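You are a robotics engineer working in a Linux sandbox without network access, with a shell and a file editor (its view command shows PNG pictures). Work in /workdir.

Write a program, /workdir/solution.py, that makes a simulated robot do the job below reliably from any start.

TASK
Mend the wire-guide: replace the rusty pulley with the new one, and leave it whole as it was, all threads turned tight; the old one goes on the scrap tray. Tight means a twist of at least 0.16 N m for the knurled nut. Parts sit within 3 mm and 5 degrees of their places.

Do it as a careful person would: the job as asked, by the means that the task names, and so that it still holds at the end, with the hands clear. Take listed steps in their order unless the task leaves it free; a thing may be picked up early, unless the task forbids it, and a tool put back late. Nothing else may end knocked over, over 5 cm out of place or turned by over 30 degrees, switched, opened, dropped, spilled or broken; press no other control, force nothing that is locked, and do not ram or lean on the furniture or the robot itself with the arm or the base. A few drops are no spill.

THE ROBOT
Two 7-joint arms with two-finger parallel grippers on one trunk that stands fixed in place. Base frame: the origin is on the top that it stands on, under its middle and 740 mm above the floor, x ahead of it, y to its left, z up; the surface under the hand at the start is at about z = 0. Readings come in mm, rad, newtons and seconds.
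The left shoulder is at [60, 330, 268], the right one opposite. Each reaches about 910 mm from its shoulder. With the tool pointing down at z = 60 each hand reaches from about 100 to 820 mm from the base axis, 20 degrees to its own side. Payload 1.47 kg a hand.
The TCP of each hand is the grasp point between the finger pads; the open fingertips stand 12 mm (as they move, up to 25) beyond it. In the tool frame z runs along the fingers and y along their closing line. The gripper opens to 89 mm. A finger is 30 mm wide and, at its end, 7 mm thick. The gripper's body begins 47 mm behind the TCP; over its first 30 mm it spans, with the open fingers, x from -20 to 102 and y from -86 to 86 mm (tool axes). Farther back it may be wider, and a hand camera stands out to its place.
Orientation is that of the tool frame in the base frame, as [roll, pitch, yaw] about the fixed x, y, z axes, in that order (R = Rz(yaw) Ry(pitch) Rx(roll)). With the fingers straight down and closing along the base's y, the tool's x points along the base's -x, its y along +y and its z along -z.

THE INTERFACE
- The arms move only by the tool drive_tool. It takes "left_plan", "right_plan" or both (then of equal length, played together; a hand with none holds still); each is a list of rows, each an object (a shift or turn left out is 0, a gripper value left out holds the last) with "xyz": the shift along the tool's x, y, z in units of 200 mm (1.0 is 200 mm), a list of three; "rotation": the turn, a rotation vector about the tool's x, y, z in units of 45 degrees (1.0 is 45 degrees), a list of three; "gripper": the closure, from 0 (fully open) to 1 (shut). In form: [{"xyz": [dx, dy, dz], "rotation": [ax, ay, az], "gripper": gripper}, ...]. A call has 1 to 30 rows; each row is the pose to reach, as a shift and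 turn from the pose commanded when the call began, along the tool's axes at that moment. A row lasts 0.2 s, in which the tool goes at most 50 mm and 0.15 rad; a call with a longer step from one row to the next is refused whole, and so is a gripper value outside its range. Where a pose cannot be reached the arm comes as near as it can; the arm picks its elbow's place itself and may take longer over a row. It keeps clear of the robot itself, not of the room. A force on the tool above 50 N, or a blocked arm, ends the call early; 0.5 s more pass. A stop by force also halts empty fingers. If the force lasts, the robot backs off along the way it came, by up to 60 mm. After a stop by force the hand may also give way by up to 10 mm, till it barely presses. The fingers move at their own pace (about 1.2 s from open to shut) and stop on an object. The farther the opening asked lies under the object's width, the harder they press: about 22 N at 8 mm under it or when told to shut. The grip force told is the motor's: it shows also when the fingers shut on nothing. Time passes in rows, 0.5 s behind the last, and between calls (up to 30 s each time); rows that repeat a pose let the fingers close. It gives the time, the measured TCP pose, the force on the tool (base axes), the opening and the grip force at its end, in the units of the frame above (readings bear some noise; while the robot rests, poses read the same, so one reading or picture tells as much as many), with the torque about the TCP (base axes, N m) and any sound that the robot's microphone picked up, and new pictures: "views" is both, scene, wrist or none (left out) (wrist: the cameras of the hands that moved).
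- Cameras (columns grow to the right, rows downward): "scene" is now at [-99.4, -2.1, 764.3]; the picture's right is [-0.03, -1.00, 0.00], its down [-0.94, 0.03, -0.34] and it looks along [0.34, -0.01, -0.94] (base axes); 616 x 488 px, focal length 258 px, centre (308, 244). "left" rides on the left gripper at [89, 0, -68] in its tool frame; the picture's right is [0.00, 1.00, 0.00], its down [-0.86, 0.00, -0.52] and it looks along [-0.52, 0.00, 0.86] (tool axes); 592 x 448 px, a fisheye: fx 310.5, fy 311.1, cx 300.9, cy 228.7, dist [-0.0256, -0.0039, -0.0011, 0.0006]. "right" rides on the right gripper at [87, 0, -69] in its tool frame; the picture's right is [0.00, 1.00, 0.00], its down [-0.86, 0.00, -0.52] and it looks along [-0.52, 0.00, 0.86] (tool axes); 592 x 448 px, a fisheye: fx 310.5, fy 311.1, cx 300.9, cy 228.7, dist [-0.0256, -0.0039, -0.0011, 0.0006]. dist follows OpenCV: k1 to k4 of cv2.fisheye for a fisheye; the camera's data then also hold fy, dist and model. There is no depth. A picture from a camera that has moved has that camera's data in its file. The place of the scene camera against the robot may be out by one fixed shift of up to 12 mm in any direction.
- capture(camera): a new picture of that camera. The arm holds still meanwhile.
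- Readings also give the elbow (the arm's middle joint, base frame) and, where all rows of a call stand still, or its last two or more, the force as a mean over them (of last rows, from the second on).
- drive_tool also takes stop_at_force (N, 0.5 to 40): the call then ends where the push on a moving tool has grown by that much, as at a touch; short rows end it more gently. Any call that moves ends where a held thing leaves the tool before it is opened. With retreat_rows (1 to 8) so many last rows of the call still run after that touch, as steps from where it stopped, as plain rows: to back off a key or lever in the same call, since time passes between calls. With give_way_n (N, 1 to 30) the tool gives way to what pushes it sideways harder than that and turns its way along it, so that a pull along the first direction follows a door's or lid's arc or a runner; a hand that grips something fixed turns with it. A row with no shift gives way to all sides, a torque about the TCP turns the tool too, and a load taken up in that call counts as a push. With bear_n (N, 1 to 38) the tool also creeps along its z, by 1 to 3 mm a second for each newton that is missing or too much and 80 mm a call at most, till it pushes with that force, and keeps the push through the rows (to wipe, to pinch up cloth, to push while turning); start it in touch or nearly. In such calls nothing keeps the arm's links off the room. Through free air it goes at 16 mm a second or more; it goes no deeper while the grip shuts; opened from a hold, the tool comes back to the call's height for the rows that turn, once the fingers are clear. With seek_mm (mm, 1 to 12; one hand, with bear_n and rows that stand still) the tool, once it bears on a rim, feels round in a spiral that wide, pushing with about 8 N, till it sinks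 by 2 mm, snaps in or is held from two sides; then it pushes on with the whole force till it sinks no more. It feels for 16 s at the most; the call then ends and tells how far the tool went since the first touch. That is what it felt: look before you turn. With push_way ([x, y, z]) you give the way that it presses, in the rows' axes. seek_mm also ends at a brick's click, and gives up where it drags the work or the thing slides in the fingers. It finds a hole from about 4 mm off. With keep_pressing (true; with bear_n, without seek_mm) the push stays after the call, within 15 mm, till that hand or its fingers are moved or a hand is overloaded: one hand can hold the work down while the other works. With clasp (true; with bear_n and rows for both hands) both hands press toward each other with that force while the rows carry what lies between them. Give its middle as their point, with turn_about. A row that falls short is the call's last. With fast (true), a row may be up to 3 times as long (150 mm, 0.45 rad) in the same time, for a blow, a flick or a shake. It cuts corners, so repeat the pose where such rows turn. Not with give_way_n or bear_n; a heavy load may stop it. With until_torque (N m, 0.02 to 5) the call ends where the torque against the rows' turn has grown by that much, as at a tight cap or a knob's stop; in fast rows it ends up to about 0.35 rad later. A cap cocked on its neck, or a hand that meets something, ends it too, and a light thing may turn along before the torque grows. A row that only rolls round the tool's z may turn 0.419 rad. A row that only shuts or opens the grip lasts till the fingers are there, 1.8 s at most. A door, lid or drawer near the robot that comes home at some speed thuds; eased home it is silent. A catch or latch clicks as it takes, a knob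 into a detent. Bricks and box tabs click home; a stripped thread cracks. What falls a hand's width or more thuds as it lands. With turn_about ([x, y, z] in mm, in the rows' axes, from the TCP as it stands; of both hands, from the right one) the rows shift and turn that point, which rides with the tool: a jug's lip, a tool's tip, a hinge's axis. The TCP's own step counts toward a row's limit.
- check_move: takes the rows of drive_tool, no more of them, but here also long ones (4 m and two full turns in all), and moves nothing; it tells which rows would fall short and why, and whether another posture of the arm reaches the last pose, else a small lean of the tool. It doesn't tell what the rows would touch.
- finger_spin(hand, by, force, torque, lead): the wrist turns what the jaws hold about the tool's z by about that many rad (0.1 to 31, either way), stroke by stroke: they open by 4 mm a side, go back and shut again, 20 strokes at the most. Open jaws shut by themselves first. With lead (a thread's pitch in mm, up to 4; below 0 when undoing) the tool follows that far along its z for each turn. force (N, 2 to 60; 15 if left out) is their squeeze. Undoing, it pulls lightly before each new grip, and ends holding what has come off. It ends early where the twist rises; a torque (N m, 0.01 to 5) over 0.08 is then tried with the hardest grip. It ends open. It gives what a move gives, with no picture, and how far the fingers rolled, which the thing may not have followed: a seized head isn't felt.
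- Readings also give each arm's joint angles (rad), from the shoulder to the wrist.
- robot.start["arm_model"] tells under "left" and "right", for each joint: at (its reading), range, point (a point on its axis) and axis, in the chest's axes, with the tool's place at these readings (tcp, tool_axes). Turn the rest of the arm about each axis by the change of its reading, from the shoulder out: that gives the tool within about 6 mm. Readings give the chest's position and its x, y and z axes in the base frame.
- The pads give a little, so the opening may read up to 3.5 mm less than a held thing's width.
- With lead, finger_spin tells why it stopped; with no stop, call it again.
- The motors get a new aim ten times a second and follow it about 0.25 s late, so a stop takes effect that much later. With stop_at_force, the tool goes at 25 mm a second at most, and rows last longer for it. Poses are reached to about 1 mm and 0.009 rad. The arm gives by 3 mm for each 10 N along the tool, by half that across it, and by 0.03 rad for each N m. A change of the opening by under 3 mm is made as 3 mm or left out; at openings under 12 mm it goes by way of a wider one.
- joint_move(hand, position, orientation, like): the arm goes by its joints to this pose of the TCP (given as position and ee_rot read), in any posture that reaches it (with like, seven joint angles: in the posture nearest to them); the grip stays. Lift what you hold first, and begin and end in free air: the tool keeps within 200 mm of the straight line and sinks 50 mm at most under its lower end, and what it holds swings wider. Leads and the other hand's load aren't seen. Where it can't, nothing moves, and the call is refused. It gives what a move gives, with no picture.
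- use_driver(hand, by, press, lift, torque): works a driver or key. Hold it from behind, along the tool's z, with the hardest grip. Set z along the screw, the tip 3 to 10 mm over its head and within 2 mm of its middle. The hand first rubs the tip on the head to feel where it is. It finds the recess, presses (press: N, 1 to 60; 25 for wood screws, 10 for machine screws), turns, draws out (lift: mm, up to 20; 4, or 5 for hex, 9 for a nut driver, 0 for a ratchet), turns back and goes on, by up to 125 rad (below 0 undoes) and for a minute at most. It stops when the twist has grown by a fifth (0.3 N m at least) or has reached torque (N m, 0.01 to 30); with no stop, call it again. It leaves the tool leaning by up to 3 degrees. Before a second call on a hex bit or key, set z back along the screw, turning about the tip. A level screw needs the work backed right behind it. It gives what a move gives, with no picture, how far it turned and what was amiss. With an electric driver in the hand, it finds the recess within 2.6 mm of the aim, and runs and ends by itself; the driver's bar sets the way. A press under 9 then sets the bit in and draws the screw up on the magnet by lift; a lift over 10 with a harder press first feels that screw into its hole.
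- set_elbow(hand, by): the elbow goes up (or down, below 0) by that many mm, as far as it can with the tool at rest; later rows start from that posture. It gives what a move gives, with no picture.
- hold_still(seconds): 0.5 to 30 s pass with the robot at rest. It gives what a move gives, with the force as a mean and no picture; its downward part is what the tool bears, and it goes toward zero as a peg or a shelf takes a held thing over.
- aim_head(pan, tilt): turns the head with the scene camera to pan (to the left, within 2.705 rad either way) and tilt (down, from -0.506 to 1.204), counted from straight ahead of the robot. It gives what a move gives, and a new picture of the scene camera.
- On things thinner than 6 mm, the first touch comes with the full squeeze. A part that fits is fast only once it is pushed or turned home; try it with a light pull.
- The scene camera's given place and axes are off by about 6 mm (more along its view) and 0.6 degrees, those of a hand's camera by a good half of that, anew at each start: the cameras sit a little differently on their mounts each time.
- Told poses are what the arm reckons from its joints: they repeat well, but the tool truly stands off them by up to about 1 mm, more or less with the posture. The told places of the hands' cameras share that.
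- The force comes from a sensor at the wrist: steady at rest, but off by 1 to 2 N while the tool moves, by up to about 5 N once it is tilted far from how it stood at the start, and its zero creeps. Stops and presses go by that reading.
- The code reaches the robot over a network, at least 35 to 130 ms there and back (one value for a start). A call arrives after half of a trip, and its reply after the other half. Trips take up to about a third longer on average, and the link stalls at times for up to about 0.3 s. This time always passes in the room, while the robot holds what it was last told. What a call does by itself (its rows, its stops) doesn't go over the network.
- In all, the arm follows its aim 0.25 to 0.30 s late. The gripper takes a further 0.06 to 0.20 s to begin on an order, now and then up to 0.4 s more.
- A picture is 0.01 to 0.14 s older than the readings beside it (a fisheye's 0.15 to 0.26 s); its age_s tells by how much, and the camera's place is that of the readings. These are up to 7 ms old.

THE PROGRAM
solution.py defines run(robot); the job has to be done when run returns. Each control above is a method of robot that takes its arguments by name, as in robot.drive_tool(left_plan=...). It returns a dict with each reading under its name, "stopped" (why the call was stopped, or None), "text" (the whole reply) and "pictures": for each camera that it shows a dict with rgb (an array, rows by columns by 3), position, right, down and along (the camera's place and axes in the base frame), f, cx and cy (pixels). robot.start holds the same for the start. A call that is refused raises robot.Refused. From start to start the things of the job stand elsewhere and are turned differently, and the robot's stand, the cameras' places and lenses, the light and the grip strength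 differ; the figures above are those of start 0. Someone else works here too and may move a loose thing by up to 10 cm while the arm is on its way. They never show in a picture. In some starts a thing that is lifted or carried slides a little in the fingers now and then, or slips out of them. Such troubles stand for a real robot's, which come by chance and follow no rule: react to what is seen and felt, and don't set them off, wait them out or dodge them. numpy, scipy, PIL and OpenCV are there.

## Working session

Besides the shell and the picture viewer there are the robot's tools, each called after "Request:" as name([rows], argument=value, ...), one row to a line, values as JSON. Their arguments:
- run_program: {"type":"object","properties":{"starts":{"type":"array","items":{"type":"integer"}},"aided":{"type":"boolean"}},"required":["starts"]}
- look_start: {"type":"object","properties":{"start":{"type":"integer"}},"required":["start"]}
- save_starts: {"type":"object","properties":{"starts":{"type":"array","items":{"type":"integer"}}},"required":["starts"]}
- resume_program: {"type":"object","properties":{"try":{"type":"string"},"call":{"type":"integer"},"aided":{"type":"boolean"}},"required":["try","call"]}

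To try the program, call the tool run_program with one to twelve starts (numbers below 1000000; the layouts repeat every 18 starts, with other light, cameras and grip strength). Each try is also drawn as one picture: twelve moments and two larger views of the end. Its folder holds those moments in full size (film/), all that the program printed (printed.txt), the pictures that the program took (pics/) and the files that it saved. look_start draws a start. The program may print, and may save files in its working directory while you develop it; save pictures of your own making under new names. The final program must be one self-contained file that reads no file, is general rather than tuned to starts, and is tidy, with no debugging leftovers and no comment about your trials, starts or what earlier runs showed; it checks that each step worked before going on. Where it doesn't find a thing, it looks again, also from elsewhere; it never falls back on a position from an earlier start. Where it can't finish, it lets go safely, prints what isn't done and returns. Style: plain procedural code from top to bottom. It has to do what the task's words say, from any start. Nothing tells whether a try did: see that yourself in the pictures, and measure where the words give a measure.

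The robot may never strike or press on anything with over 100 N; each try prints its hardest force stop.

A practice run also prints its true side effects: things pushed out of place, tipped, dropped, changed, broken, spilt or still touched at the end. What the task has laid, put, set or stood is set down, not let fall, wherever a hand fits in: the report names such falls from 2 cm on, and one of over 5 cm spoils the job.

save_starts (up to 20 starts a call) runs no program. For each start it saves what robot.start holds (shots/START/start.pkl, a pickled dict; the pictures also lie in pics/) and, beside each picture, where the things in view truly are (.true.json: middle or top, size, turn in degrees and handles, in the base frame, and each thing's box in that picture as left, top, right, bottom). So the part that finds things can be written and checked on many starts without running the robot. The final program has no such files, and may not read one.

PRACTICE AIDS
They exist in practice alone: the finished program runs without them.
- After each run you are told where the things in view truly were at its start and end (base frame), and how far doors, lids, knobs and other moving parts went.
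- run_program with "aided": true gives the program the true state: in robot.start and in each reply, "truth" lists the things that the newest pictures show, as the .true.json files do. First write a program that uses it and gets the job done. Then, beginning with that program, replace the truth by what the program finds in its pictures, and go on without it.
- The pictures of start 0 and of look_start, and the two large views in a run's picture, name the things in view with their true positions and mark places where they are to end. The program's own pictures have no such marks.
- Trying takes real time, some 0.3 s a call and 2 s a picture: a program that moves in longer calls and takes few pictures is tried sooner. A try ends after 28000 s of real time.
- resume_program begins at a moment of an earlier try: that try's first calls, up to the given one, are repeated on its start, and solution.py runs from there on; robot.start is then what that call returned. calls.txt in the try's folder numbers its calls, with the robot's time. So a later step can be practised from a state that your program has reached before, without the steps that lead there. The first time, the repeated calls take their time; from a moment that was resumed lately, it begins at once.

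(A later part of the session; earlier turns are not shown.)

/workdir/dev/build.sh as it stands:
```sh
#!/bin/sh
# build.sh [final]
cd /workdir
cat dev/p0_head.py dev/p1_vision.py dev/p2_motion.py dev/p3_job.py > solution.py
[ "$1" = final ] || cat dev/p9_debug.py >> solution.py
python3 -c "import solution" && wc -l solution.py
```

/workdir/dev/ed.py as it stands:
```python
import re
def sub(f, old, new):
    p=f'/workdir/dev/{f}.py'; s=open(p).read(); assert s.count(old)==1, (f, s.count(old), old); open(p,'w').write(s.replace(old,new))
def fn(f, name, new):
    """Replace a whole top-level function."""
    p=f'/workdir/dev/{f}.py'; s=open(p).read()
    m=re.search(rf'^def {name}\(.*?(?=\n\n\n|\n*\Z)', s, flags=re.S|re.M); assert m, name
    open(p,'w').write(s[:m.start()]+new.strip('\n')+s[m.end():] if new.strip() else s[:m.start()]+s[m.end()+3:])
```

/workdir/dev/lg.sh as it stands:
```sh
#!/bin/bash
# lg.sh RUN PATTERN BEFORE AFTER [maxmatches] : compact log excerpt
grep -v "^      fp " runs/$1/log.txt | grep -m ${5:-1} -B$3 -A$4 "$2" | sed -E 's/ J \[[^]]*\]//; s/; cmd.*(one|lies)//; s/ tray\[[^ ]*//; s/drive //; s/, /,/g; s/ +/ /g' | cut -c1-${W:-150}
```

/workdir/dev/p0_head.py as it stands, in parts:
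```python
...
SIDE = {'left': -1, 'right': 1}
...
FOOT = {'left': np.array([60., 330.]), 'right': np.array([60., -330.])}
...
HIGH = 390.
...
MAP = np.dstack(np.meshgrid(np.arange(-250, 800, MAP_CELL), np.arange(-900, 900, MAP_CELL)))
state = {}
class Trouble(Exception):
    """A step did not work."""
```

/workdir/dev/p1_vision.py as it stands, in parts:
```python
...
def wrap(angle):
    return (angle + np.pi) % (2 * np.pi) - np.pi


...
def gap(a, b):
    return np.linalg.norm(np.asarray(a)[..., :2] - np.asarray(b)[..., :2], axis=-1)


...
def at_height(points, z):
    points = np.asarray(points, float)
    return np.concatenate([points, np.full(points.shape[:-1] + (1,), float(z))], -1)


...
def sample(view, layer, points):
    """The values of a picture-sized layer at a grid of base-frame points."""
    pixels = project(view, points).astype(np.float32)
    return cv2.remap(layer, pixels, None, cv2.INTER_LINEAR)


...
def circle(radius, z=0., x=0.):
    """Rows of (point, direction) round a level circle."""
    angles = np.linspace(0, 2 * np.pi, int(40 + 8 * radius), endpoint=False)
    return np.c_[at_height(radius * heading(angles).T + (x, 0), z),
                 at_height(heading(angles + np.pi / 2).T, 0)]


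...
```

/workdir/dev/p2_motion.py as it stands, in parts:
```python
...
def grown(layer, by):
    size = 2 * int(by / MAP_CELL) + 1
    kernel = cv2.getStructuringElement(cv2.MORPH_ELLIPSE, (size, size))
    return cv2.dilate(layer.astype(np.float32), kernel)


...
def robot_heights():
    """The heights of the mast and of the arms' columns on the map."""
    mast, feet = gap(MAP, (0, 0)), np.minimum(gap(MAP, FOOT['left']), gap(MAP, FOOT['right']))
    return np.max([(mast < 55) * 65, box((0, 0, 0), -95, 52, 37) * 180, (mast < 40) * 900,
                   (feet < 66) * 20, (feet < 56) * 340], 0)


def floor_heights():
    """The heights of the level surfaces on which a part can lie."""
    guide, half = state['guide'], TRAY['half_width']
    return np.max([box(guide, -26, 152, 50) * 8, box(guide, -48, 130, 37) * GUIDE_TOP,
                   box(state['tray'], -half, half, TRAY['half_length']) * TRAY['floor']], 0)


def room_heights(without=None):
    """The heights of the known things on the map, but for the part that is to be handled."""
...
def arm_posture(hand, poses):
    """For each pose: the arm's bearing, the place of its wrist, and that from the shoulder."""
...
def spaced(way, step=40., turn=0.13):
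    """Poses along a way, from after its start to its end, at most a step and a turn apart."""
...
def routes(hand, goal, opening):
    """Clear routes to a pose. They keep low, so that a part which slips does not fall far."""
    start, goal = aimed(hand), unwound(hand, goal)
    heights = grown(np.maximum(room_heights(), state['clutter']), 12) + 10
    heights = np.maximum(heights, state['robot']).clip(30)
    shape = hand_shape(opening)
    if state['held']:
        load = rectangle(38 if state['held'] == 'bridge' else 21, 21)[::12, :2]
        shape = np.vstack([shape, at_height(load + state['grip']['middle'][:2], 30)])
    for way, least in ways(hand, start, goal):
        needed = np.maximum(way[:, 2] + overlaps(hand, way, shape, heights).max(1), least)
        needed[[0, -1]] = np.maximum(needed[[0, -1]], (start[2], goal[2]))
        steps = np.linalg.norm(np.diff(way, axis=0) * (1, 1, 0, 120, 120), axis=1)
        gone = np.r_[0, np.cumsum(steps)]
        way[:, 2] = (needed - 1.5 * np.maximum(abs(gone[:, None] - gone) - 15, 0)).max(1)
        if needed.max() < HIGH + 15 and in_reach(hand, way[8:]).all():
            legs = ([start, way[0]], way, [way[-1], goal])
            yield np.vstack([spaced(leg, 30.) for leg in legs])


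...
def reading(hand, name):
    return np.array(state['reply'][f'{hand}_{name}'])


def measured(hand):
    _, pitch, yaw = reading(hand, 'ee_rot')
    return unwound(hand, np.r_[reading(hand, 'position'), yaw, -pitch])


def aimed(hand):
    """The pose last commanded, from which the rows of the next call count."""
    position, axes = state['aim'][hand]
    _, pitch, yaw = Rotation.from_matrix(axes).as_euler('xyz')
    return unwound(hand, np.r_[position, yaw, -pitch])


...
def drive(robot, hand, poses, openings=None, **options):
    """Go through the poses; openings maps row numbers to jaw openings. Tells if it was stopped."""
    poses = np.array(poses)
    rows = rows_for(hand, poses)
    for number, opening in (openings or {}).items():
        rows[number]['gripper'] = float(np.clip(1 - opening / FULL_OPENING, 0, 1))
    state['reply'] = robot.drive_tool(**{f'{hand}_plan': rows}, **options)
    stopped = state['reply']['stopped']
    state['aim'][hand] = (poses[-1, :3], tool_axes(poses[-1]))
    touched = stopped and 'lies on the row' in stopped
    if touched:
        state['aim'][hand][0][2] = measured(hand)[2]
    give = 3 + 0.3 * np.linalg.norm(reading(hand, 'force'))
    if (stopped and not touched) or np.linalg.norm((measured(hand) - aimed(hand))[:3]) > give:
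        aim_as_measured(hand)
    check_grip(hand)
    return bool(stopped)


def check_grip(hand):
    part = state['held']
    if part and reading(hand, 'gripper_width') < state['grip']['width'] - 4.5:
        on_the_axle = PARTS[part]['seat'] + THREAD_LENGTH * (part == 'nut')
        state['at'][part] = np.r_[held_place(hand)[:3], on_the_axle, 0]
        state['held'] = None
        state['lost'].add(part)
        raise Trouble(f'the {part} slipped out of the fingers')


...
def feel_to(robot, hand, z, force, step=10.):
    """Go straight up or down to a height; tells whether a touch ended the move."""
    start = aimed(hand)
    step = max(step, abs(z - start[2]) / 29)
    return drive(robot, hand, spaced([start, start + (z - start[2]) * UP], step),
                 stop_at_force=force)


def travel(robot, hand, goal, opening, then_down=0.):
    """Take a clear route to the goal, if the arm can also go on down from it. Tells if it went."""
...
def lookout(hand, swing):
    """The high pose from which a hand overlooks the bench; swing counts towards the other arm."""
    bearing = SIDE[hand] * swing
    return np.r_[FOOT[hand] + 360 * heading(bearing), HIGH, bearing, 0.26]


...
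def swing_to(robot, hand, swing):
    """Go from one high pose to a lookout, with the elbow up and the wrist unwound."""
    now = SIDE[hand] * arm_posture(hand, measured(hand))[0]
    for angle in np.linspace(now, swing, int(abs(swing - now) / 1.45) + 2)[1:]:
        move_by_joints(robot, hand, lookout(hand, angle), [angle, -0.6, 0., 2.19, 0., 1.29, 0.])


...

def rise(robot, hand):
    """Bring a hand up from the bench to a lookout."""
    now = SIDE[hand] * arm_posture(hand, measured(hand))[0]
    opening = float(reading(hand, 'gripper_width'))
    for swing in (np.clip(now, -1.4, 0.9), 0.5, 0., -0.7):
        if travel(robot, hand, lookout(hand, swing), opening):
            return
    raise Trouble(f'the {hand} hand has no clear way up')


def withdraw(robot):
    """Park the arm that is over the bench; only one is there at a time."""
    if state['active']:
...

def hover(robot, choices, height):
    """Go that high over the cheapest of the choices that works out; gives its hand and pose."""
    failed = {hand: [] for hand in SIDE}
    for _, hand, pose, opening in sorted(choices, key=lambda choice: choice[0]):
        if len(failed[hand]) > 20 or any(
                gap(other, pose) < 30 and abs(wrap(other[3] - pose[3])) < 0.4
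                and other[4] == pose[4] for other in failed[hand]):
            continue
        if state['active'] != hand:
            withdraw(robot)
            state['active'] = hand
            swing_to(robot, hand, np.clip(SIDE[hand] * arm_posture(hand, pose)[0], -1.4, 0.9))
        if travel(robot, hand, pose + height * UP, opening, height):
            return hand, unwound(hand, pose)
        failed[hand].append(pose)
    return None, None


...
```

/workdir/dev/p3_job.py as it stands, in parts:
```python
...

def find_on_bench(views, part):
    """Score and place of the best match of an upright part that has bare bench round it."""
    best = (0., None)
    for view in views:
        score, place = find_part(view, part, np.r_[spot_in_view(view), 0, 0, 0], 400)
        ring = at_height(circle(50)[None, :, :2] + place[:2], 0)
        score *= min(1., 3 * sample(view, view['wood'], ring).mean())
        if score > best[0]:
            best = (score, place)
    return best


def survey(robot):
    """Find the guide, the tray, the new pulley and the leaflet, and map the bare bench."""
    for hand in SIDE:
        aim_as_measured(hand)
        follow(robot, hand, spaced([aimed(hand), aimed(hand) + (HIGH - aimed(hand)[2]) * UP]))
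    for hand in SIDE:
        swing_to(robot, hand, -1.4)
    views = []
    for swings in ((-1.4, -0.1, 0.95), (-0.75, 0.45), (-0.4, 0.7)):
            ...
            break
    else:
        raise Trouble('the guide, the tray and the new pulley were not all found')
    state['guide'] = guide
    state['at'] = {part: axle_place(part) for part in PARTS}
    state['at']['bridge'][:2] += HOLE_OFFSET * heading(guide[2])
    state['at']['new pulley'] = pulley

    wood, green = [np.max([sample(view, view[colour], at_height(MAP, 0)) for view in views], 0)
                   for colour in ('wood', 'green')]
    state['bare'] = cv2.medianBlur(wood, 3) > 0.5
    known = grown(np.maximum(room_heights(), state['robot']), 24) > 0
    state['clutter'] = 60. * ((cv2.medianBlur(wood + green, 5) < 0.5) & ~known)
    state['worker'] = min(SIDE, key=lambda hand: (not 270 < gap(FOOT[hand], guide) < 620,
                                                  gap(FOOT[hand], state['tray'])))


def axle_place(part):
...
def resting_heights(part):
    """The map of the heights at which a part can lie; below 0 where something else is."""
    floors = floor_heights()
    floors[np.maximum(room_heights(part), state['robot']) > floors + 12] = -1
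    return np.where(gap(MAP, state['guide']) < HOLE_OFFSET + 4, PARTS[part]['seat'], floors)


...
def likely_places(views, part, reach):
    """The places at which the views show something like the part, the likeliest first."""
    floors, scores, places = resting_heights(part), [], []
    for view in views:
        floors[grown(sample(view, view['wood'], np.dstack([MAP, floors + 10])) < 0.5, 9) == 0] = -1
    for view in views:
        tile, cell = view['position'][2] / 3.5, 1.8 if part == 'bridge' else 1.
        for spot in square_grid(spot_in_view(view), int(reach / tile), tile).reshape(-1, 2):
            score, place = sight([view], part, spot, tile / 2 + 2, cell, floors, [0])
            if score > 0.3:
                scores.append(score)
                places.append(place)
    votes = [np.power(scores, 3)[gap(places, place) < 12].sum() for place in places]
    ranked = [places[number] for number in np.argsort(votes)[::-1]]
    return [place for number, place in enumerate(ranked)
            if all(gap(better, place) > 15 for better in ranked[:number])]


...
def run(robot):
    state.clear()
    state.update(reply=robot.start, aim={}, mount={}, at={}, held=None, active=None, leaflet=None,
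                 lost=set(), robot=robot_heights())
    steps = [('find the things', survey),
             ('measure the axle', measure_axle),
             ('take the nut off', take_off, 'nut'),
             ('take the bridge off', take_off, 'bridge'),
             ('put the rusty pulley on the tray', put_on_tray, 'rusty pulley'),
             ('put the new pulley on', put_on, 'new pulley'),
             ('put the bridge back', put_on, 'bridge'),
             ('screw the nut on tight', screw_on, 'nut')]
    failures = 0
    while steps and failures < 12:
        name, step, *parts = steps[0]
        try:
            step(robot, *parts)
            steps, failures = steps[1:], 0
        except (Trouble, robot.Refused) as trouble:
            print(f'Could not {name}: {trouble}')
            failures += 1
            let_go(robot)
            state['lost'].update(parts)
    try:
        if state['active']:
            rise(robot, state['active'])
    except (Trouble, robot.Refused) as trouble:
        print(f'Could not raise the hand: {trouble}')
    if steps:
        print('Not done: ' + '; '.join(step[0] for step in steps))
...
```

```bash
cd /workdir && cat runs/01[79]_*/log.txt runs/020_*/log.txt | grep " drive " | grep -o "J \[[^]]*\]" | tr -d '[]J' | python3 -c "
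import sys,numpy as np
a=np.abs(np.loadtxt(sys.stdin)); print(np.percentile(a,[50,90,97,99,100],axis=0))"; cat > /tmp/e6.py <<'E'
import sys; sys.path.insert(0,'dev')
from ed import *
import re
for f in ('p2_motion','p3_job','p9_debug'):
    s=open(f'dev/{f}.py').read().replace("state['robot']","state['fixed']").replace("robot=robot_heights()","fixed=robot_heights()"); open(f'dev/{f}.py','w').write(s)
sub('p0_head','''    """A step did not work."""
''','''    """A step did not work."""


class Slip(Trouble):
    """A part has fallen out of the fingers."""
''')
sub('p2_motion',"raise Trouble(f'the {part} slipped","raise Slip(f'the {part} slipped")
sub('p3_job',"failures < 12:","failures < 6:")
sub('p3_job',"            failures += 1\n","            failures += 0.3 if isinstance(trouble, Slip) else 1\n")
sub('p3_job',"""
    wood, green = [np.max([sample(view, view[colour], at_height(MAP, 0)) for view in views], 0)
                   for colour in ('wood', 'green')]
    state['bare'] = cv2.medianBlur(wood, 3) > 0.5
    known = grown(np.maximum(room_heights(), state['fixed']), 24) > 0
    state['clutter'] = 60. * ((cv2.medianBlur(wood + green, 5) < 0.5) & ~known)
    state['worker'] = min(SIDE, key=lambda hand: (not 270 < gap(FOOT[hand], guide) < 620,
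                                                  gap(FOOT[hand], state['tray'])))
""","""    state['worker'] = min(SIDE, key=lambda hand: (not 270 < gap(FOOT[hand], guide) < 620,
                                                  gap(FOOT[hand], state['tray'])))
    map_bench(views)
""")
sub('p3_job',"def survey(robot):",'''def map_bench(views):
    """Map the bare wood and the unknown things on it. Beyond it, ahead, a wall is assumed."""
    wood, green = [np.max([sample(view, view[colour], at_height(MAP, 0)) for view in views], 0)
                   for colour in ('wood', 'green')]
    known = grown(np.maximum(room_heights(), state['fixed']), 24) > 0
    state['bare'] = cv2.medianBlur(wood, 3) > 0.5
    state['clutter'] = 60. * ((cv2.medianBlur(wood + green, 5) < 0.5) & ~known)
    patches, _ = cv2.findContours(np.uint8(state['bare']), cv2.RETR_EXTERNAL, cv2.CHAIN_APPROX_NONE)
    border = cv2.convexHull(max(patches, key=cv2.contourArea))
    state['bench'] = cv2.fillConvexPoly(np.zeros_like(wood), border, 1) > 0
    state['fixed'][~state['bench'] & (MAP[..., 0] > 200)] = 280


def survey(robot):''')
sub('p3_job',"""        ring = at_height(circle(50)[None, :, :2] + place[:2], 0)
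        score *= min(1., 3 * sample(view, view['wood'], ring).mean())
""","""        score *= min(1., 3 * wood_round(view, place))
""")
sub('p3_job',"def find_on_bench(",'''def wood_round(view, place):
    """The share of a ring round a place that shows bare bench."""
    return sample(view, view['wood'], at_height(circle(48)[None, :, :2] + place[:2], 0)).mean()


def find_on_bench(''')
sub('p3_job',"""    floors = floor_heights()
    floors[np.maximum(room_heights(part), state['fixed']) > floors + 12] = -1
""","""    floors = floor_heights()
    free = np.max([room_heights(part), state['fixed'], state['clutter']], 0) < floors + 12
    floors[(grown(free, 3) == 0) | ~state['bench']] = -1
""")
sub('p3_job',"""            if score > 0.3:
                scores.append(score)
""","""            if score > 0.25:
                scores.append(score * (1 + 0.7 * wood_round(view, place) ** 2))
""")
sub('p2_motion',"""    give = 3 + 0.3 * np.linalg.norm(reading(hand, 'force'))
    if (stopped and not touched) or np.linalg.norm((measured(hand) - aimed(hand))[:3]) > give:
""","""    give, miss = 3 + 0.3 * np.linalg.norm(reading(hand, 'force')), measured(hand) - aimed(hand)
    if (stopped and not touched) or np.linalg.norm(miss[:3]) > give or abs(wrap(miss[3])) > 0.06:
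""")
sub('p2_motion',"yield np.vstack([spaced(leg, 30.) for leg in legs])","yield np.vstack([spaced(leg, 20. if state['held'] else 35.) for leg in legs])")
fn('p2_motion','rise','''
def rise(robot, hand):
    """Bring a hand up from the bench to a lookout, or at least straight up."""
    now = SIDE[hand] * arm_posture(hand, measured(hand))[0]
    opening = float(reading(hand, 'gripper_width'))
    for swing in (np.clip(now, -1.4, 0.9), 0.5, 0., -0.7):
        if travel(robot, hand, lookout(hand, swing), opening):
            return
    feel_to(robot, hand, HIGH, 15)
    if measured(hand)[2] < 180:
        raise Trouble(f'the {hand} hand has no clear way up')
''')
sub('p2_motion',"""    failed = {hand: [] for hand in SIDE}
""","""    failed = {hand: [] for hand in SIDE}
    if state['active'] and not state['held']:
        untwist(robot, state['active'])
""")
sub('p2_motion',"def hover(robot",'''def untwist(robot, hand):
    """Go by way of a lookout if steep leans have left the elbow or the forearm rolled round."""
    if abs(reading(hand, 'joint angles')[[2, 4]] / (1.2, 0.8)).max() > 1:
        rise(robot, hand)
        swing_to(robot, hand, np.clip(SIDE[hand] * arm_posture(hand, measured(hand))[0], -1.4, 0.9))


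def hover(robot''')
E
python3 /tmp/e6.py && dev/build.sh; grep -n "^search nut" -B3 runs/021_start25/log.txt | grep "#" | cut -c1-60 | head -12;  grep -n "^screw_on" -B3 -m1 runs/021_start18/log.txt runs/021_start23/log.txt| grep "#" | cut -c1-80; W=150 dev/lg.sh 021_start22 "^put_on new" 2 14 | sed -E 's/ (nut|bridge|rusty)\[[^ ]*//g'
```

```text
[[0.8 0.4 0.1 0.8]
 [1.2 0.7 0.3 1.7]
 [1.3 0.9 0.5 1.9]
 [1.4 1.1 0.8 2.4]
 [1.8 2.7 1.7 2.8]]
1564 solution.py
97-  #94 189.8 drive r 5 stop25 [208.4, 25.0, 181.6] [0.002,
218-  #221 297.6 drive r 5 stop25 [244.9, 181.0, 105.9] [-0.
863-  #891 652.0 drive r 5 stop25 [576.1, -555.3, 131.3] [0.
1062-  #1115 931.4 drive r 5 stop25 [207.3, -862.7, 141.2] [
1264-  #1345 1217.0 drive r 5 stop25 [209.1, -864.1, 140.6] 
1492-  #1612 1583.9 drive l 5 stop25 [255.6, 180.6, 106.0] [
1783-  #1897 1910.8 drive r 5 stop25 [192.3, 97.4, 181.5] [0
2514-  #2692 2531.8 drive r 5 stop25 [641.2, -125.9, 185.4] 
2905-  #3112 2790.6 drive r 5 stop25 [227.0, -874.4, 143.7] 
3025-  #3257 2980.3 drive r 5 stop25 [225.0, -872.9, 139.9] 
3220-  #3477 3189.2 drive r 5 stop25 [227.3, -870.7, 139.7] 
3456-  #3739 3423.2 drive r 5 stop25 [228.5, -869.4, 138.6] 
runs/021_start18/log.txt-406-  #414 capture right new[170,70,65]-92/0 bridge[170
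runs/021_start23/log.txt-632-  #697 capture right new[170,70,65]167/0 bridge[170
 #355 capture right new[91,210,7]-124/0
 found rusty pulley 0.68 [ 266.03 -332.06 -2.43 4. 0. ]
put_on new pulley
pick new pulley right
 #357 400.9 r 14 [419.5,-308.4,389.7] [-0.253,0.061] F [0.1,0.5,0.1] M -0.01 w 53.6 0.1 
 #358 403.2 joint r 0 [342.2,-553.4,389.2] [-0.258,-0.67] F [0.2,0.6,0.0] M -0.02 w 53.6 0.1 
 #359 404.7 joint r 0 [120.5,-684.9,389.9] [-0.264,-1.398] F [0.5,0.3,-0.2] M -0.02 w 53.6 0.1 
 #360 407.2 joint r 0 [-58.9,-680.1,400.4] [0.447,-1.895] F [0.2,0.5,0.0] M 0.01 w 53.6 0.1 
 #361 410.2 joint l 0 [376.0,502.6,390.5] [-0.257,0.501] F [-0.4,-0.3,0.0] M 0.0 w 88.9 0.1 
 #362 412.7 joint l 0 [283.2,48.3,390.0] [-0.256,-0.902] F [0.0,0.2,0.3] M 0.0 w 88.9 0.0 
 #364 416.8 l 17 [97.1,201.8,87.4] [0.597,-1.307] F [-0.5,-0.6,-0.1] M -0.07 w 54.0 0.1 
locate left new pulley
 #366 capture left new[91,210,7]-124/0
 found new pulley 0.37 [ 89.99 217.78 0. 0. 0. ]
search new pulley
 #368 421.3 l 11 [92.1,205.3,198.0] [0.447,-2.351] F [-0.1,0.5,-0.2] M -0.04 w 60.1 0.1 
 #370 capture left new[91,210,7]-124/0
```

```bash
cd /workdir && wc -l dev/p*.py && cat dev/p0_head.py
```

```text
   71 dev/p0_head.py
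  356 dev/p1_vision.py
  362 dev/p2_motion.py
  711 dev/p3_job.py
   64 dev/p9_debug.py
 1564 total
"""Mend the wire-guide: swap its rusty pulley for the new one and tighten the nut again.

Lengths are in mm, angles in rad, places in the base frame. A hand pose is the array
(x, y, z, yaw, lean): yaw is the direction of the hand's camera side, and lean tips the
hand about its closing line (above 0 the camera side rises). A part's place is the array
(x, y, yaw, foot, tilt): x and y are those of its middle, foot is the height of its lowest
point, and tilt is how far it has rolled over about the line of its yaw (below 0: how steeply
that line rises).
"""
from functools import cache

import cv2
import numpy as np
from scipy.ndimage import maximum_filter
from scipy.optimize import least_squares
from scipy.spatial.transform import Rotation

# The robot.
SIDE = {'left': -1, 'right': 1}
OTHER = {'left': 'right', 'right': 'left'}
FOOT = {'left': np.array([60., 330.]), 'right': np.array([60., -330.])}
FULL_OPENING = 88.8
SLACK = 12.
HIGH = 390.
LEANS = np.arange(-4, 9) * 0.15
YAWS = np.arange(24) * np.pi / 12
UP = np.array([0., 0., 1., 0., 0.])

# The parts. Middle: the height of the gripped middle over the part's foot.
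# Seat: the foot's height on the axle. Profile: (radius, height) from the foot up.
# Tilts: those in which the part can come to rest when it topples, or leans on something.
# Shows: how much of its edges and of its colour is then seen, as its sides mirror the bench.
PULLEY = dict(middle=7., seat=58., tilts=[0.34, 1.08, np.pi / 2], shows=(1., 0.8),
              profile=[(6.7, 0), (6.7, 2.5), (21, 2.5), (21, 11.5), (6.7, 11.5), (6.7, 14)])
PARTS = {
    'nut': dict(middle=13., seat=82., tilts=[0.89, np.pi / 2, np.pi], shows=(0.75, 0.33),
                profile=[(8, 0), (8, 7), (13.8, 7), (13.8, 19)], colour='steel'),
    'bridge': dict(middle=5., seat=72., tilts=[-1., -0.7, -0.45, -0.26, -0.13, 1.08, np.pi / 2],
                   shows=(0.82, 0.95), profile=[(11, 0), (11, 10)], colour='orange'),
    'rusty pulley': dict(PULLEY, colour='rust'),
    'new pulley': dict(PULLEY, colour='blue'),
}
NUT_WIDTH = 27.6
GUIDE_TOP = 46.
AXLE_TOP = 94.5
HOLE_OFFSET = 26.
PITCH = 1.25
THREAD_LENGTH = 7.7
TIGHT = 0.16
TRAY = dict(half_width=55., half_length=65., rim=28., floor=4.)
LEAFLET = dict(half_width=210., depth=193., height=265., run=140.)

# The least score of a match that counts as a sighting, and that of one beyond doubt.
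SEEN = 0.4
SURE = 0.63

# The map of the bench: the (x, y) of each of its cells.
MAP_CELL = 3.
MAP = np.dstack(np.meshgrid(np.arange(-250, 800, MAP_CELL), np.arange(-900, 900, MAP_CELL)))

state = {}


class Trouble(Exception):
    """A step did not work."""


class Slip(Trouble):
    """A part has fallen out of the fingers."""
```

```bash
cd /workdir && cat dev/p1_vision.py
```

```text
# ---------------------------------------------------------------- geometry and pictures

def wrap(angle):
    return (angle + np.pi) % (2 * np.pi) - np.pi


def heading(angle):
    return np.array([np.cos(angle), np.sin(angle)])


def gap(a, b):
    return np.linalg.norm(np.asarray(a)[..., :2] - np.asarray(b)[..., :2], axis=-1)


def turned(points, angle):
    c, s = heading(angle)
    return np.asarray(points, float) @ np.array([[c, s], [-s, c]])


def at_height(points, z):
    points = np.asarray(points, float)
    return np.concatenate([points, np.full(points.shape[:-1] + (1,), float(z))], -1)


def square_grid(centre, count, cell):
    steps = np.arange(-count, count + 1) * cell
    return np.dstack(np.meshgrid(steps, steps)) + np.asarray(centre)[:2]


def project(view, points):
    """Pixels of base-frame points in a fisheye picture."""
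    local = (points - view['position']) @ view['axes']
    off_axis = np.maximum(np.hypot(local[..., 0], local[..., 1]), 1e-9)
    angle = np.minimum(np.arctan2(off_axis, local[..., 2]), 1.5)
    bent = angle * np.polyval(np.r_[view['dist'][::-1], 1.], angle ** 2)
    return view['centre'] + view['focal'] * local[..., :2] * (bent / off_axis)[..., None]


def sample(view, layer, points):
    """The values of a picture-sized layer at a grid of base-frame points."""
    pixels = project(view, points).astype(np.float32)
    return cv2.remap(layer, pixels, None, cv2.INTER_LINEAR)


def remounted(view, mount):
    """The view with its camera shifted and turned by the error of its mount."""
    return dict(view, position=view['position'] + view['axes'] @ mount[:3],
                axes=view['axes'] @ Rotation.from_rotvec(mount[3:]).as_matrix())


def wood_colour(red, blue, light):
    """The commonest warm colour of a picture: that of the bench, whatever the camera's cast."""
    likely = (light > 3.3) & (np.hypot(red - 0.18, blue + 0.23) < 0.3)
    weights = likely * np.exp(5 * np.minimum(red - blue, 0.35))
    counts, reds, blues = np.histogram2d(red.ravel(), blue.ravel(), 65, [(-0.65, 0.65)] * 2,
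                                         weights=weights.ravel())
    row, column = np.unravel_index(cv2.GaussianBlur(counts, (0, 0), 1.5).argmax(), counts.shape)
    wood = reds[row], blues[column]
    for reach in (0.12, 0.1):
        near = np.hypot(red - wood[0], blue - wood[1]) < reach
        wood = [np.median(layer[near]) for layer in (red, blue, light)]
    return wood


def colour_masks(rgb):
    """Sort pixels by colour, measured against the wood so that a colour cast cancels."""
    logs = np.log(cv2.GaussianBlur(rgb.astype(np.float32), (0, 0), 0.9) + 6)
    red, blue, light = logs[..., 0] - logs[..., 1], logs[..., 2] - logs[..., 1], logs[..., 1]
    wood = wood_colour(red, blue, light)
    red, blue, light = red - wood[0], blue - wood[1], light - wood[2]
    masks = dict(
        wood=(np.hypot(red, 0.75 * blue) < 0.1) & (light > -1.),
        green=(red < -0.3) & (blue < 0.35),
        paper=(np.hypot(red + 0.17, blue - 0.2) < 0.1) & (light > -0.05),
        steel=(np.hypot(red + 0.2, blue - 0.24) < 0.14) & (light > -0.7),
        blue=(blue - red > 0.6) & (blue > 0.33),
        orange=(red > 0.15) & (blue < 0.14 - 0.3 * red),
        red=(red > 0.12) & (blue > 0.14 - 0.3 * red),
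        rust=(red > -0.08) & (red < 0.5) & (red + blue > 0.08) & (blue > -0.2))
    return {name: mask.astype(np.float32) for name, mask in masks.items()}


def make_view(picture):
    return dict(colour_masks(picture['rgb']),
                image=np.sqrt(picture['rgb'].astype(np.float32) + 10),
                position=np.array(picture['position'], float),
                axes=np.array([picture['right'], picture['down'], picture['along']]).T,
                centre=np.array([picture['cx'], picture['cy']]),
                focal=np.array([picture['f'], picture['fy']]),
                dist=np.array(picture['dist']))


# ---------------------------------------------------------------- finding things

def circle(radius, z=0., x=0.):
    """Rows of (point, direction) round a level circle."""
    angles = np.linspace(0, 2 * np.pi, int(40 + 8 * radius), endpoint=False)
    return np.c_[at_height(radius * heading(angles).T + (x, 0), z),
                 at_height(heading(angles + np.pi / 2).T, 0)]


def polygon(corners, z):
    """Rows of (point, direction) round a level polygon."""
    corners, rows = at_height(corners, z), []
    for start, end in zip(corners, np.roll(corners, -1, 0)):
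        length = np.linalg.norm(end - start)
        points = np.linspace(start, end, int(1.5 * length), endpoint=False)
        rows.append(np.c_[points, np.tile((end - start) / length, (len(points), 1))])
    return np.vstack(rows)


def rectangle(a, b, z=0.):
    return polygon([(a, b), (-a, b), (-a, -b), (a, -b)], z)


def outline(part, radius, z):
    """The rim of a part where its profile has that radius, which is half the bridge's width."""
    if part != 'bridge':
        return circle(radius, z)
    half = np.array([(22, 0), (27, 5), (27, -5), (22, 0)]) + radius * np.c_[[1] * 4, [-1, -1, 1, 1]]
    return polygon(np.vstack([half, -half]), z)


@cache
def rims(part):
    """Points on all the rims of a part, counted from its middle."""
    size = PARTS[part]
    return np.vstack([outline(part, radius, z - size['middle'])[:, :3]
                      for radius, z in size['profile']])


def part_axes(place):
    return Rotation.from_euler('xyz', [max(place[4], 0), min(place[4], 0), place[2]]).as_matrix()


def extent(part, directions):
    """How far a part reaches from its middle, along directions that are given in its own axes."""
    return (directions @ rims(part).T).max(-1)


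def middle_of(part, place):
    return np.r_[place[:2], place[3] + extent(part, -part_axes(place)[2])]


def has_direction(part, place):
    return part == 'bridge' or 0 < place[4] < np.pi


def yaws_near(part, place, within, fineness=1):
    """The yaws that have to be tried to cover so many rad on either side of a place's."""
    step = (0.06 if part == 'bridge' else 0.2) / fineness
    count = np.ceil(within / step) * has_direction(part, place)
    return place[2] + np.arange(-count, count + 1) * step


@cache
def looks_of(part, toppled):
    """A part's edges, and points that have its colour; of an upright part, only those on top."""
    if part == 'nut':
        edges, paint = [circle(13.5, 6), circle(4.3, 6)], [circle(8.8, 6)]
        walls = [circle(13.5, z)[::2] for z in (-4, -2, 0, 2, 4)]
        walls += [circle(7.8, z)[::4] for z in (-11, -9.5, -8)]
    elif part == 'bridge':
        edges = [outline(part, 10.5, 5), circle(4.6, 5, HOLE_OFFSET), circle(4.6, 5, -HOLE_OFFSET)]
        paint, walls = [rectangle(32, 8, 5)], [outline(part, 10.5, z)[::5] for z in range(-4, 5, 2)]
    else:
        edges = [circle(20.5, 4.5), circle(10.7, 5.4), circle(6.7, 7), circle(4.3, 7)]
        paint, walls = [circle(8.8 if part == 'new pulley' else 17.5, 6)], [circle(20.5)[::4]]
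    edges, paint, walls = np.vstack(edges), np.vstack(paint), np.vstack(walls)
    if not toppled:
        return edges, paint
    walls[:, 3:], mirror = (0, 0, 1), (1, 1, -1, 1, 1, 1)
    if part == 'nut':
        return (np.vstack([edges, circle(13.5, -6), circle(7.8, -13), circle(4.3, -13), walls]),
                np.vstack([paint, circle(13.5), circle(11, -6), circle(6, -13)])[::4])
    return (np.vstack([edges, edges * mirror, walls[abs(walls[:, 0]) > 32]]),
            np.vstack([paint, paint * mirror, walls])[::4])


def pattern_of(view, part, place, rows, level):
    """Where those of a part's rows that it does not hide itself show in a level plane."""
    size, axes, eye = PARTS[part], part_axes(place), view['position'] - middle_of(part, place)
    x, y, z = (rows[:, None, :3] + np.outer(1.5 ** np.arange(9), eye @ axes / np.linalg.norm(eye))).T
    radii, heights = np.transpose(size['profile'])
    out = np.maximum(abs(x) - 27, abs(y)) if part == 'bridge' else np.hypot(x, y)
    rows = rows[(out + 0.6 > np.interp(z + size['middle'], heights, radii, 0, 0)).all(0)]
    rays = np.array([rows[:, :3], rows[:, :3] + rows[:, 3:]]) @ axes.T - eye
    starts, ends = eye[:2] + rays[..., :2] * (level - view['position'][2]) / rays[..., 2:]
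    return starts, ends - starts


def correlate(layer, points, weights, radius, cell):
    """The weighted mean of a square layer over a pattern of points, for each of its places."""
    size = len(layer)
    padded, kernel = np.zeros((2, *[cv2.getOptimalDFTSize(size)] * 2), np.float32)
    padded[:size, :size] = layer
    column, row = np.clip(np.round(points / cell), -radius, radius).astype(int).T + radius
    np.add.at(kernel, (row, column), np.float32(weights / max(len(points), 1)))
    product = cv2.mulSpectrums(cv2.dft(padded), cv2.dft(kernel), 0, conjB=True)
    means = cv2.idft(product, flags=cv2.DFT_SCALE | cv2.DFT_REAL_OUTPUT)
    return means[:size - 2 * radius, :size - 2 * radius].copy()


def edge_field(view, points, cell):
    """Edge directions (cosine and sine of twice the angle) in a plane, whatever their contrast."""
    middle = points[points.shape[0] // 2, points.shape[1] // 2]
    pixel = max(np.linalg.norm(middle - view['position']) / view['focal'][0] / cell, 1.)
    image = cv2.GaussianBlur(sample(view, view['image'], points), (0, 0), 0.7 * pixel)
    dy, dx = np.gradient(image, axis=(0, 1))
    power = (dx * dx + dy * dy).sum(-1)
    size = 2 * int(round(1.5 * pixel)) + 1
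    scale = cv2.dilate(power, np.ones((size, size), np.uint8)) + np.float32(0.03 / pixel ** 2)
    scale = np.sqrt(scale * power) + np.float32(1e-9)
    return (dy * dy - dx * dx).sum(-1) / scale, (-2 * dx * dy).sum(-1) / scale


def best_of(scores, yaws, centre, cell):
    """The highest of a stack of score maps, and its (x, y, yaw)."""
    scores = np.array(scores)
    turn, row, column = np.unravel_index(scores.argmax(), scores.shape)
    place = np.asarray(centre)[:2] + (np.array([column, row]) - scores.shape[1] // 2) * cell
    return float(scores.max()), np.r_[place, yaws[turn]]


def edge_scores(field, points, steps, radius, cell, both_ways):
    """How well edges match; if asked, both those along their main direction and those across."""
    doubled = (steps @ (1, 1j)) ** 2 / (np.hypot(*steps.T) + 1e-9)
    likeness, scores = np.cos(np.angle(doubled) - np.angle(doubled.sum())), []
    parting = np.clip(0, *np.percentile(likeness, (10, 90)))
    for group in (likeness >= parting, likeness <= parting) if both_ways else [slice(None)]:
        weights = doubled[group] / abs(doubled[group]).mean()
        scores.append(sum(correlate(layer, points[group], share, radius, cell)
                          for layer, share in zip(field, (weights.real, weights.imag))))
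    return 1 / np.mean(1 / np.maximum(scores, 1e-6), 0)


def match_part(view, part, place, reach, cell, yaws):
    """For each yaw, a map of scores (0 to 1) round a place, for its foot and tilt."""
    edges, paint = looks_of(part, place[4] != 0)
    full_shape, full_share = PARTS[part]['shows'] if place[4] else (1., 0.5)
    level = middle_of(part, place)[2] + 5
    slant = gap(view['position'], place) / max(view['position'][2] - level, 50)
    radius = int((abs(edges).max() + 2 + min(slant, 2) * (20 if place[4] else 2)) / cell)
    points = at_height(square_grid(place, int(reach / cell) + radius, cell), level)
    field, colour = edge_field(view, points, cell), colour_at(view, PARTS[part]['colour'], points)
    scores = []
    for yaw in yaws:
        trial = np.r_[place[:2], yaw, place[3:]]
        pattern = pattern_of(view, part, trial, edges[::int(1 + cell)], level)
        share = correlate(colour, pattern_of(view, part, trial, paint, level)[0], 1., radius, cell)
        scores.append(edge_scores(field, *pattern, radius, cell, place[4] != 0) / full_shape
                      * np.minimum(share / full_share, 1))
    return np.array(scores)


def find_part(view, part, place, reach, turn=0.4):
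    """Score and place of the best match within that reach and that turn of a place."""
    for cell, fineness in ((1., 1), (0.2, 8)):
        yaws = yaws_near(part, place, turn, fineness)
        score, pose = best_of(match_part(view, part, place, reach, cell, yaws), yaws, place, cell)
        place, reach, turn = np.r_[pose, place[3:]], 2., 0.7 * np.ptp(yaws[:2])
    return score, place


def find_tray(views, centre, reach):
    """Score and (x, y, yaw) of the red rectangle that has bare bench round it."""
    cell, a, b = 3., TRAY['half_width'], TRAY['half_length']
    radius = int(np.hypot(a + 8, b + 8) / cell) + 2
    points = at_height(square_grid(centre, int(reach / cell) + radius, cell), TRAY['rim'])
    red = sum(colour_at(view, 'red', points) for view in views)
    bare = sum(sample(view, view['wood'] + view['green'], points) for view in views)
    vote = (red - bare) / np.maximum(red + bare, 1)
    inside = np.vstack([rectangle(a - inset, b - inset) for inset in (3, 7, 30)])[:, :2]
    outside = np.vstack([rectangle(a + gap, b + gap) for gap in (4, 8)])[:, :2]
    yaws = np.arange(0, np.pi, 0.06)
    scores = [0.65 * correlate(vote, turned(inside, yaw), 1., radius, cell)
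              - 0.35 * correlate(vote, turned(outside, yaw), 1., radius, cell) for yaw in yaws]
    return best_of(scores, yaws, centre, cell)


def find_guide(views):
    """Score and (x, y, yaw) of the axle; the yaw points from it along the bridge."""
    nut, bridge = PARTS['nut']['seat'], PARTS['bridge']['seat']
    votes = sum(colour_at(view, 'orange', at_height(MAP, nut)) for view in views)
    votes = cv2.GaussianBlur(votes, (0, 0), 9 / MAP_CELL)
    best = (0., None)
    for _ in range(5):
        peak = MAP[np.unravel_index(votes.argmax(), votes.shape)]
        votes[gap(MAP, peak) < 50] = 0
        for view in sorted(views, key=lambda view: gap(view['position'], peak))[:3]:
            bar_score, bar = find_part(view, 'bridge', np.r_[peak, 0, bridge, 0], 30, np.pi / 2)
            for yaw in (bar[2], bar[2] + np.pi):
                axle = np.r_[bar[:2] - HOLE_OFFSET * heading(yaw), wrap(yaw), nut, 0]
                score, axle = find_part(view, 'nut', axle, 4)
                if min(score, bar_score) > best[0]:
                    best = (min(score, bar_score), axle[:3])
    return best


def sheet_points(pose, across, up):
    """Points on the leaflet's sheet; its pose is its foot line's middle and the way it leans."""
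    across, up = np.broadcast_arrays(across, up)
    flat = turned(np.stack([up * LEAFLET['run'], across * LEAFLET['half_width']], -1), pose[2])
    return np.concatenate([flat + pose[:2], (up * LEAFLET['height'])[..., None]], -1)


def find_leaflet(views):
    """Score and pose of the leaning sheet: paper inside its outline in all views, none outside."""
    def papery(points):
        paper = sum(sample(view, view['paper'], points) for view in views)
        bare = sum(sample(view, view['wood'] + view['green'], points) for view in views)
        return (paper - 2 * bare) / (paper + 2 * bare + 0.5)

    def best_sheet(centre, reach, cell, yaws):
        radius = int(290 / cell)
        grid = square_grid(centre, int(reach / cell) + radius, cell)
        across = np.r_[np.linspace(-0.95, 0.95, 20), -1.05, 1.05]
        scores = 0
        for up, inner, outer in ((-0.04, -0.8, 0), (0.04, 1, -3), (0.35, 1, -3), (0.65, 1, -3),
                                 (0.96, 1, -3), (1.05, -0.8, 0)):
            layer = papery(at_height(grid, up * LEAFLET['height']))
            weights = np.r_[np.full(20, inner), outer, outer]
            lines = [sheet_points(np.array([0, 0, yaw]), across, up)[:, :2] for yaw in yaws]
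            scores = scores + np.array([correlate(layer, line, weights, radius, cell)
                                        for line in lines]) / 6
        return best_of(scores, yaws, centre, cell)

    _, pose = best_sheet((300, 0), 500, 10., np.arange(0, 2 * np.pi, 0.07))
    score, pose = best_sheet(pose, 20, 3., pose[2] + np.arange(-5, 6) * 0.015)
    return score, refit_leaflet(views, pose)


def refit_leaflet(views, pose):
    """The leaflet's pose with its foot line set on the border of wood and paper, if that shows."""
    trials = [pose + np.r_[shift * heading(pose[2]), turn]
              for shift in np.arange(-30, 31, 1.5) for turn in np.arange(-15, 16) * 0.008]
    lines = np.array([sheet_points(trial, np.linspace(-0.9, 0.9, 40), 0) for trial in trials])
    steps = np.outer((1.5, 4, 8), np.r_[heading(pose[2]), 0])
    votes = sum((sample(view, view['wood'], lines - step)
                 * sample(view, view['paper'], lines + step)).mean(1)
                for view in views for step in steps)
    return trials[votes.argmax()] if votes.max() > 0.8 else pose


def colour_at(view, colour, points):
    """Whether points show a colour, leaving out the leaflet, whose drawings look like the parts."""
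    values = sample(view, view[colour], points)
    if state['leaflet'] is None:
        return values
    foot, corner, top = sheet_points(state['leaflet'], [0, 1, 0], [0, 0, 1])
    to_sheet = np.linalg.inv([corner - foot, top - foot, np.cross(corner - foot, top - foot)])
    eye, spots = (view['position'] - foot) @ to_sheet, (points - foot) @ to_sheet
    crossing = eye + (spots - eye) * abs(eye[2]) / (abs(eye[2]) + abs(spots[..., 2:]))
    return values * ((eye[2] * spots[..., 2] > 0) | (abs(crossing[..., :2]).max(-1) > 1))
```

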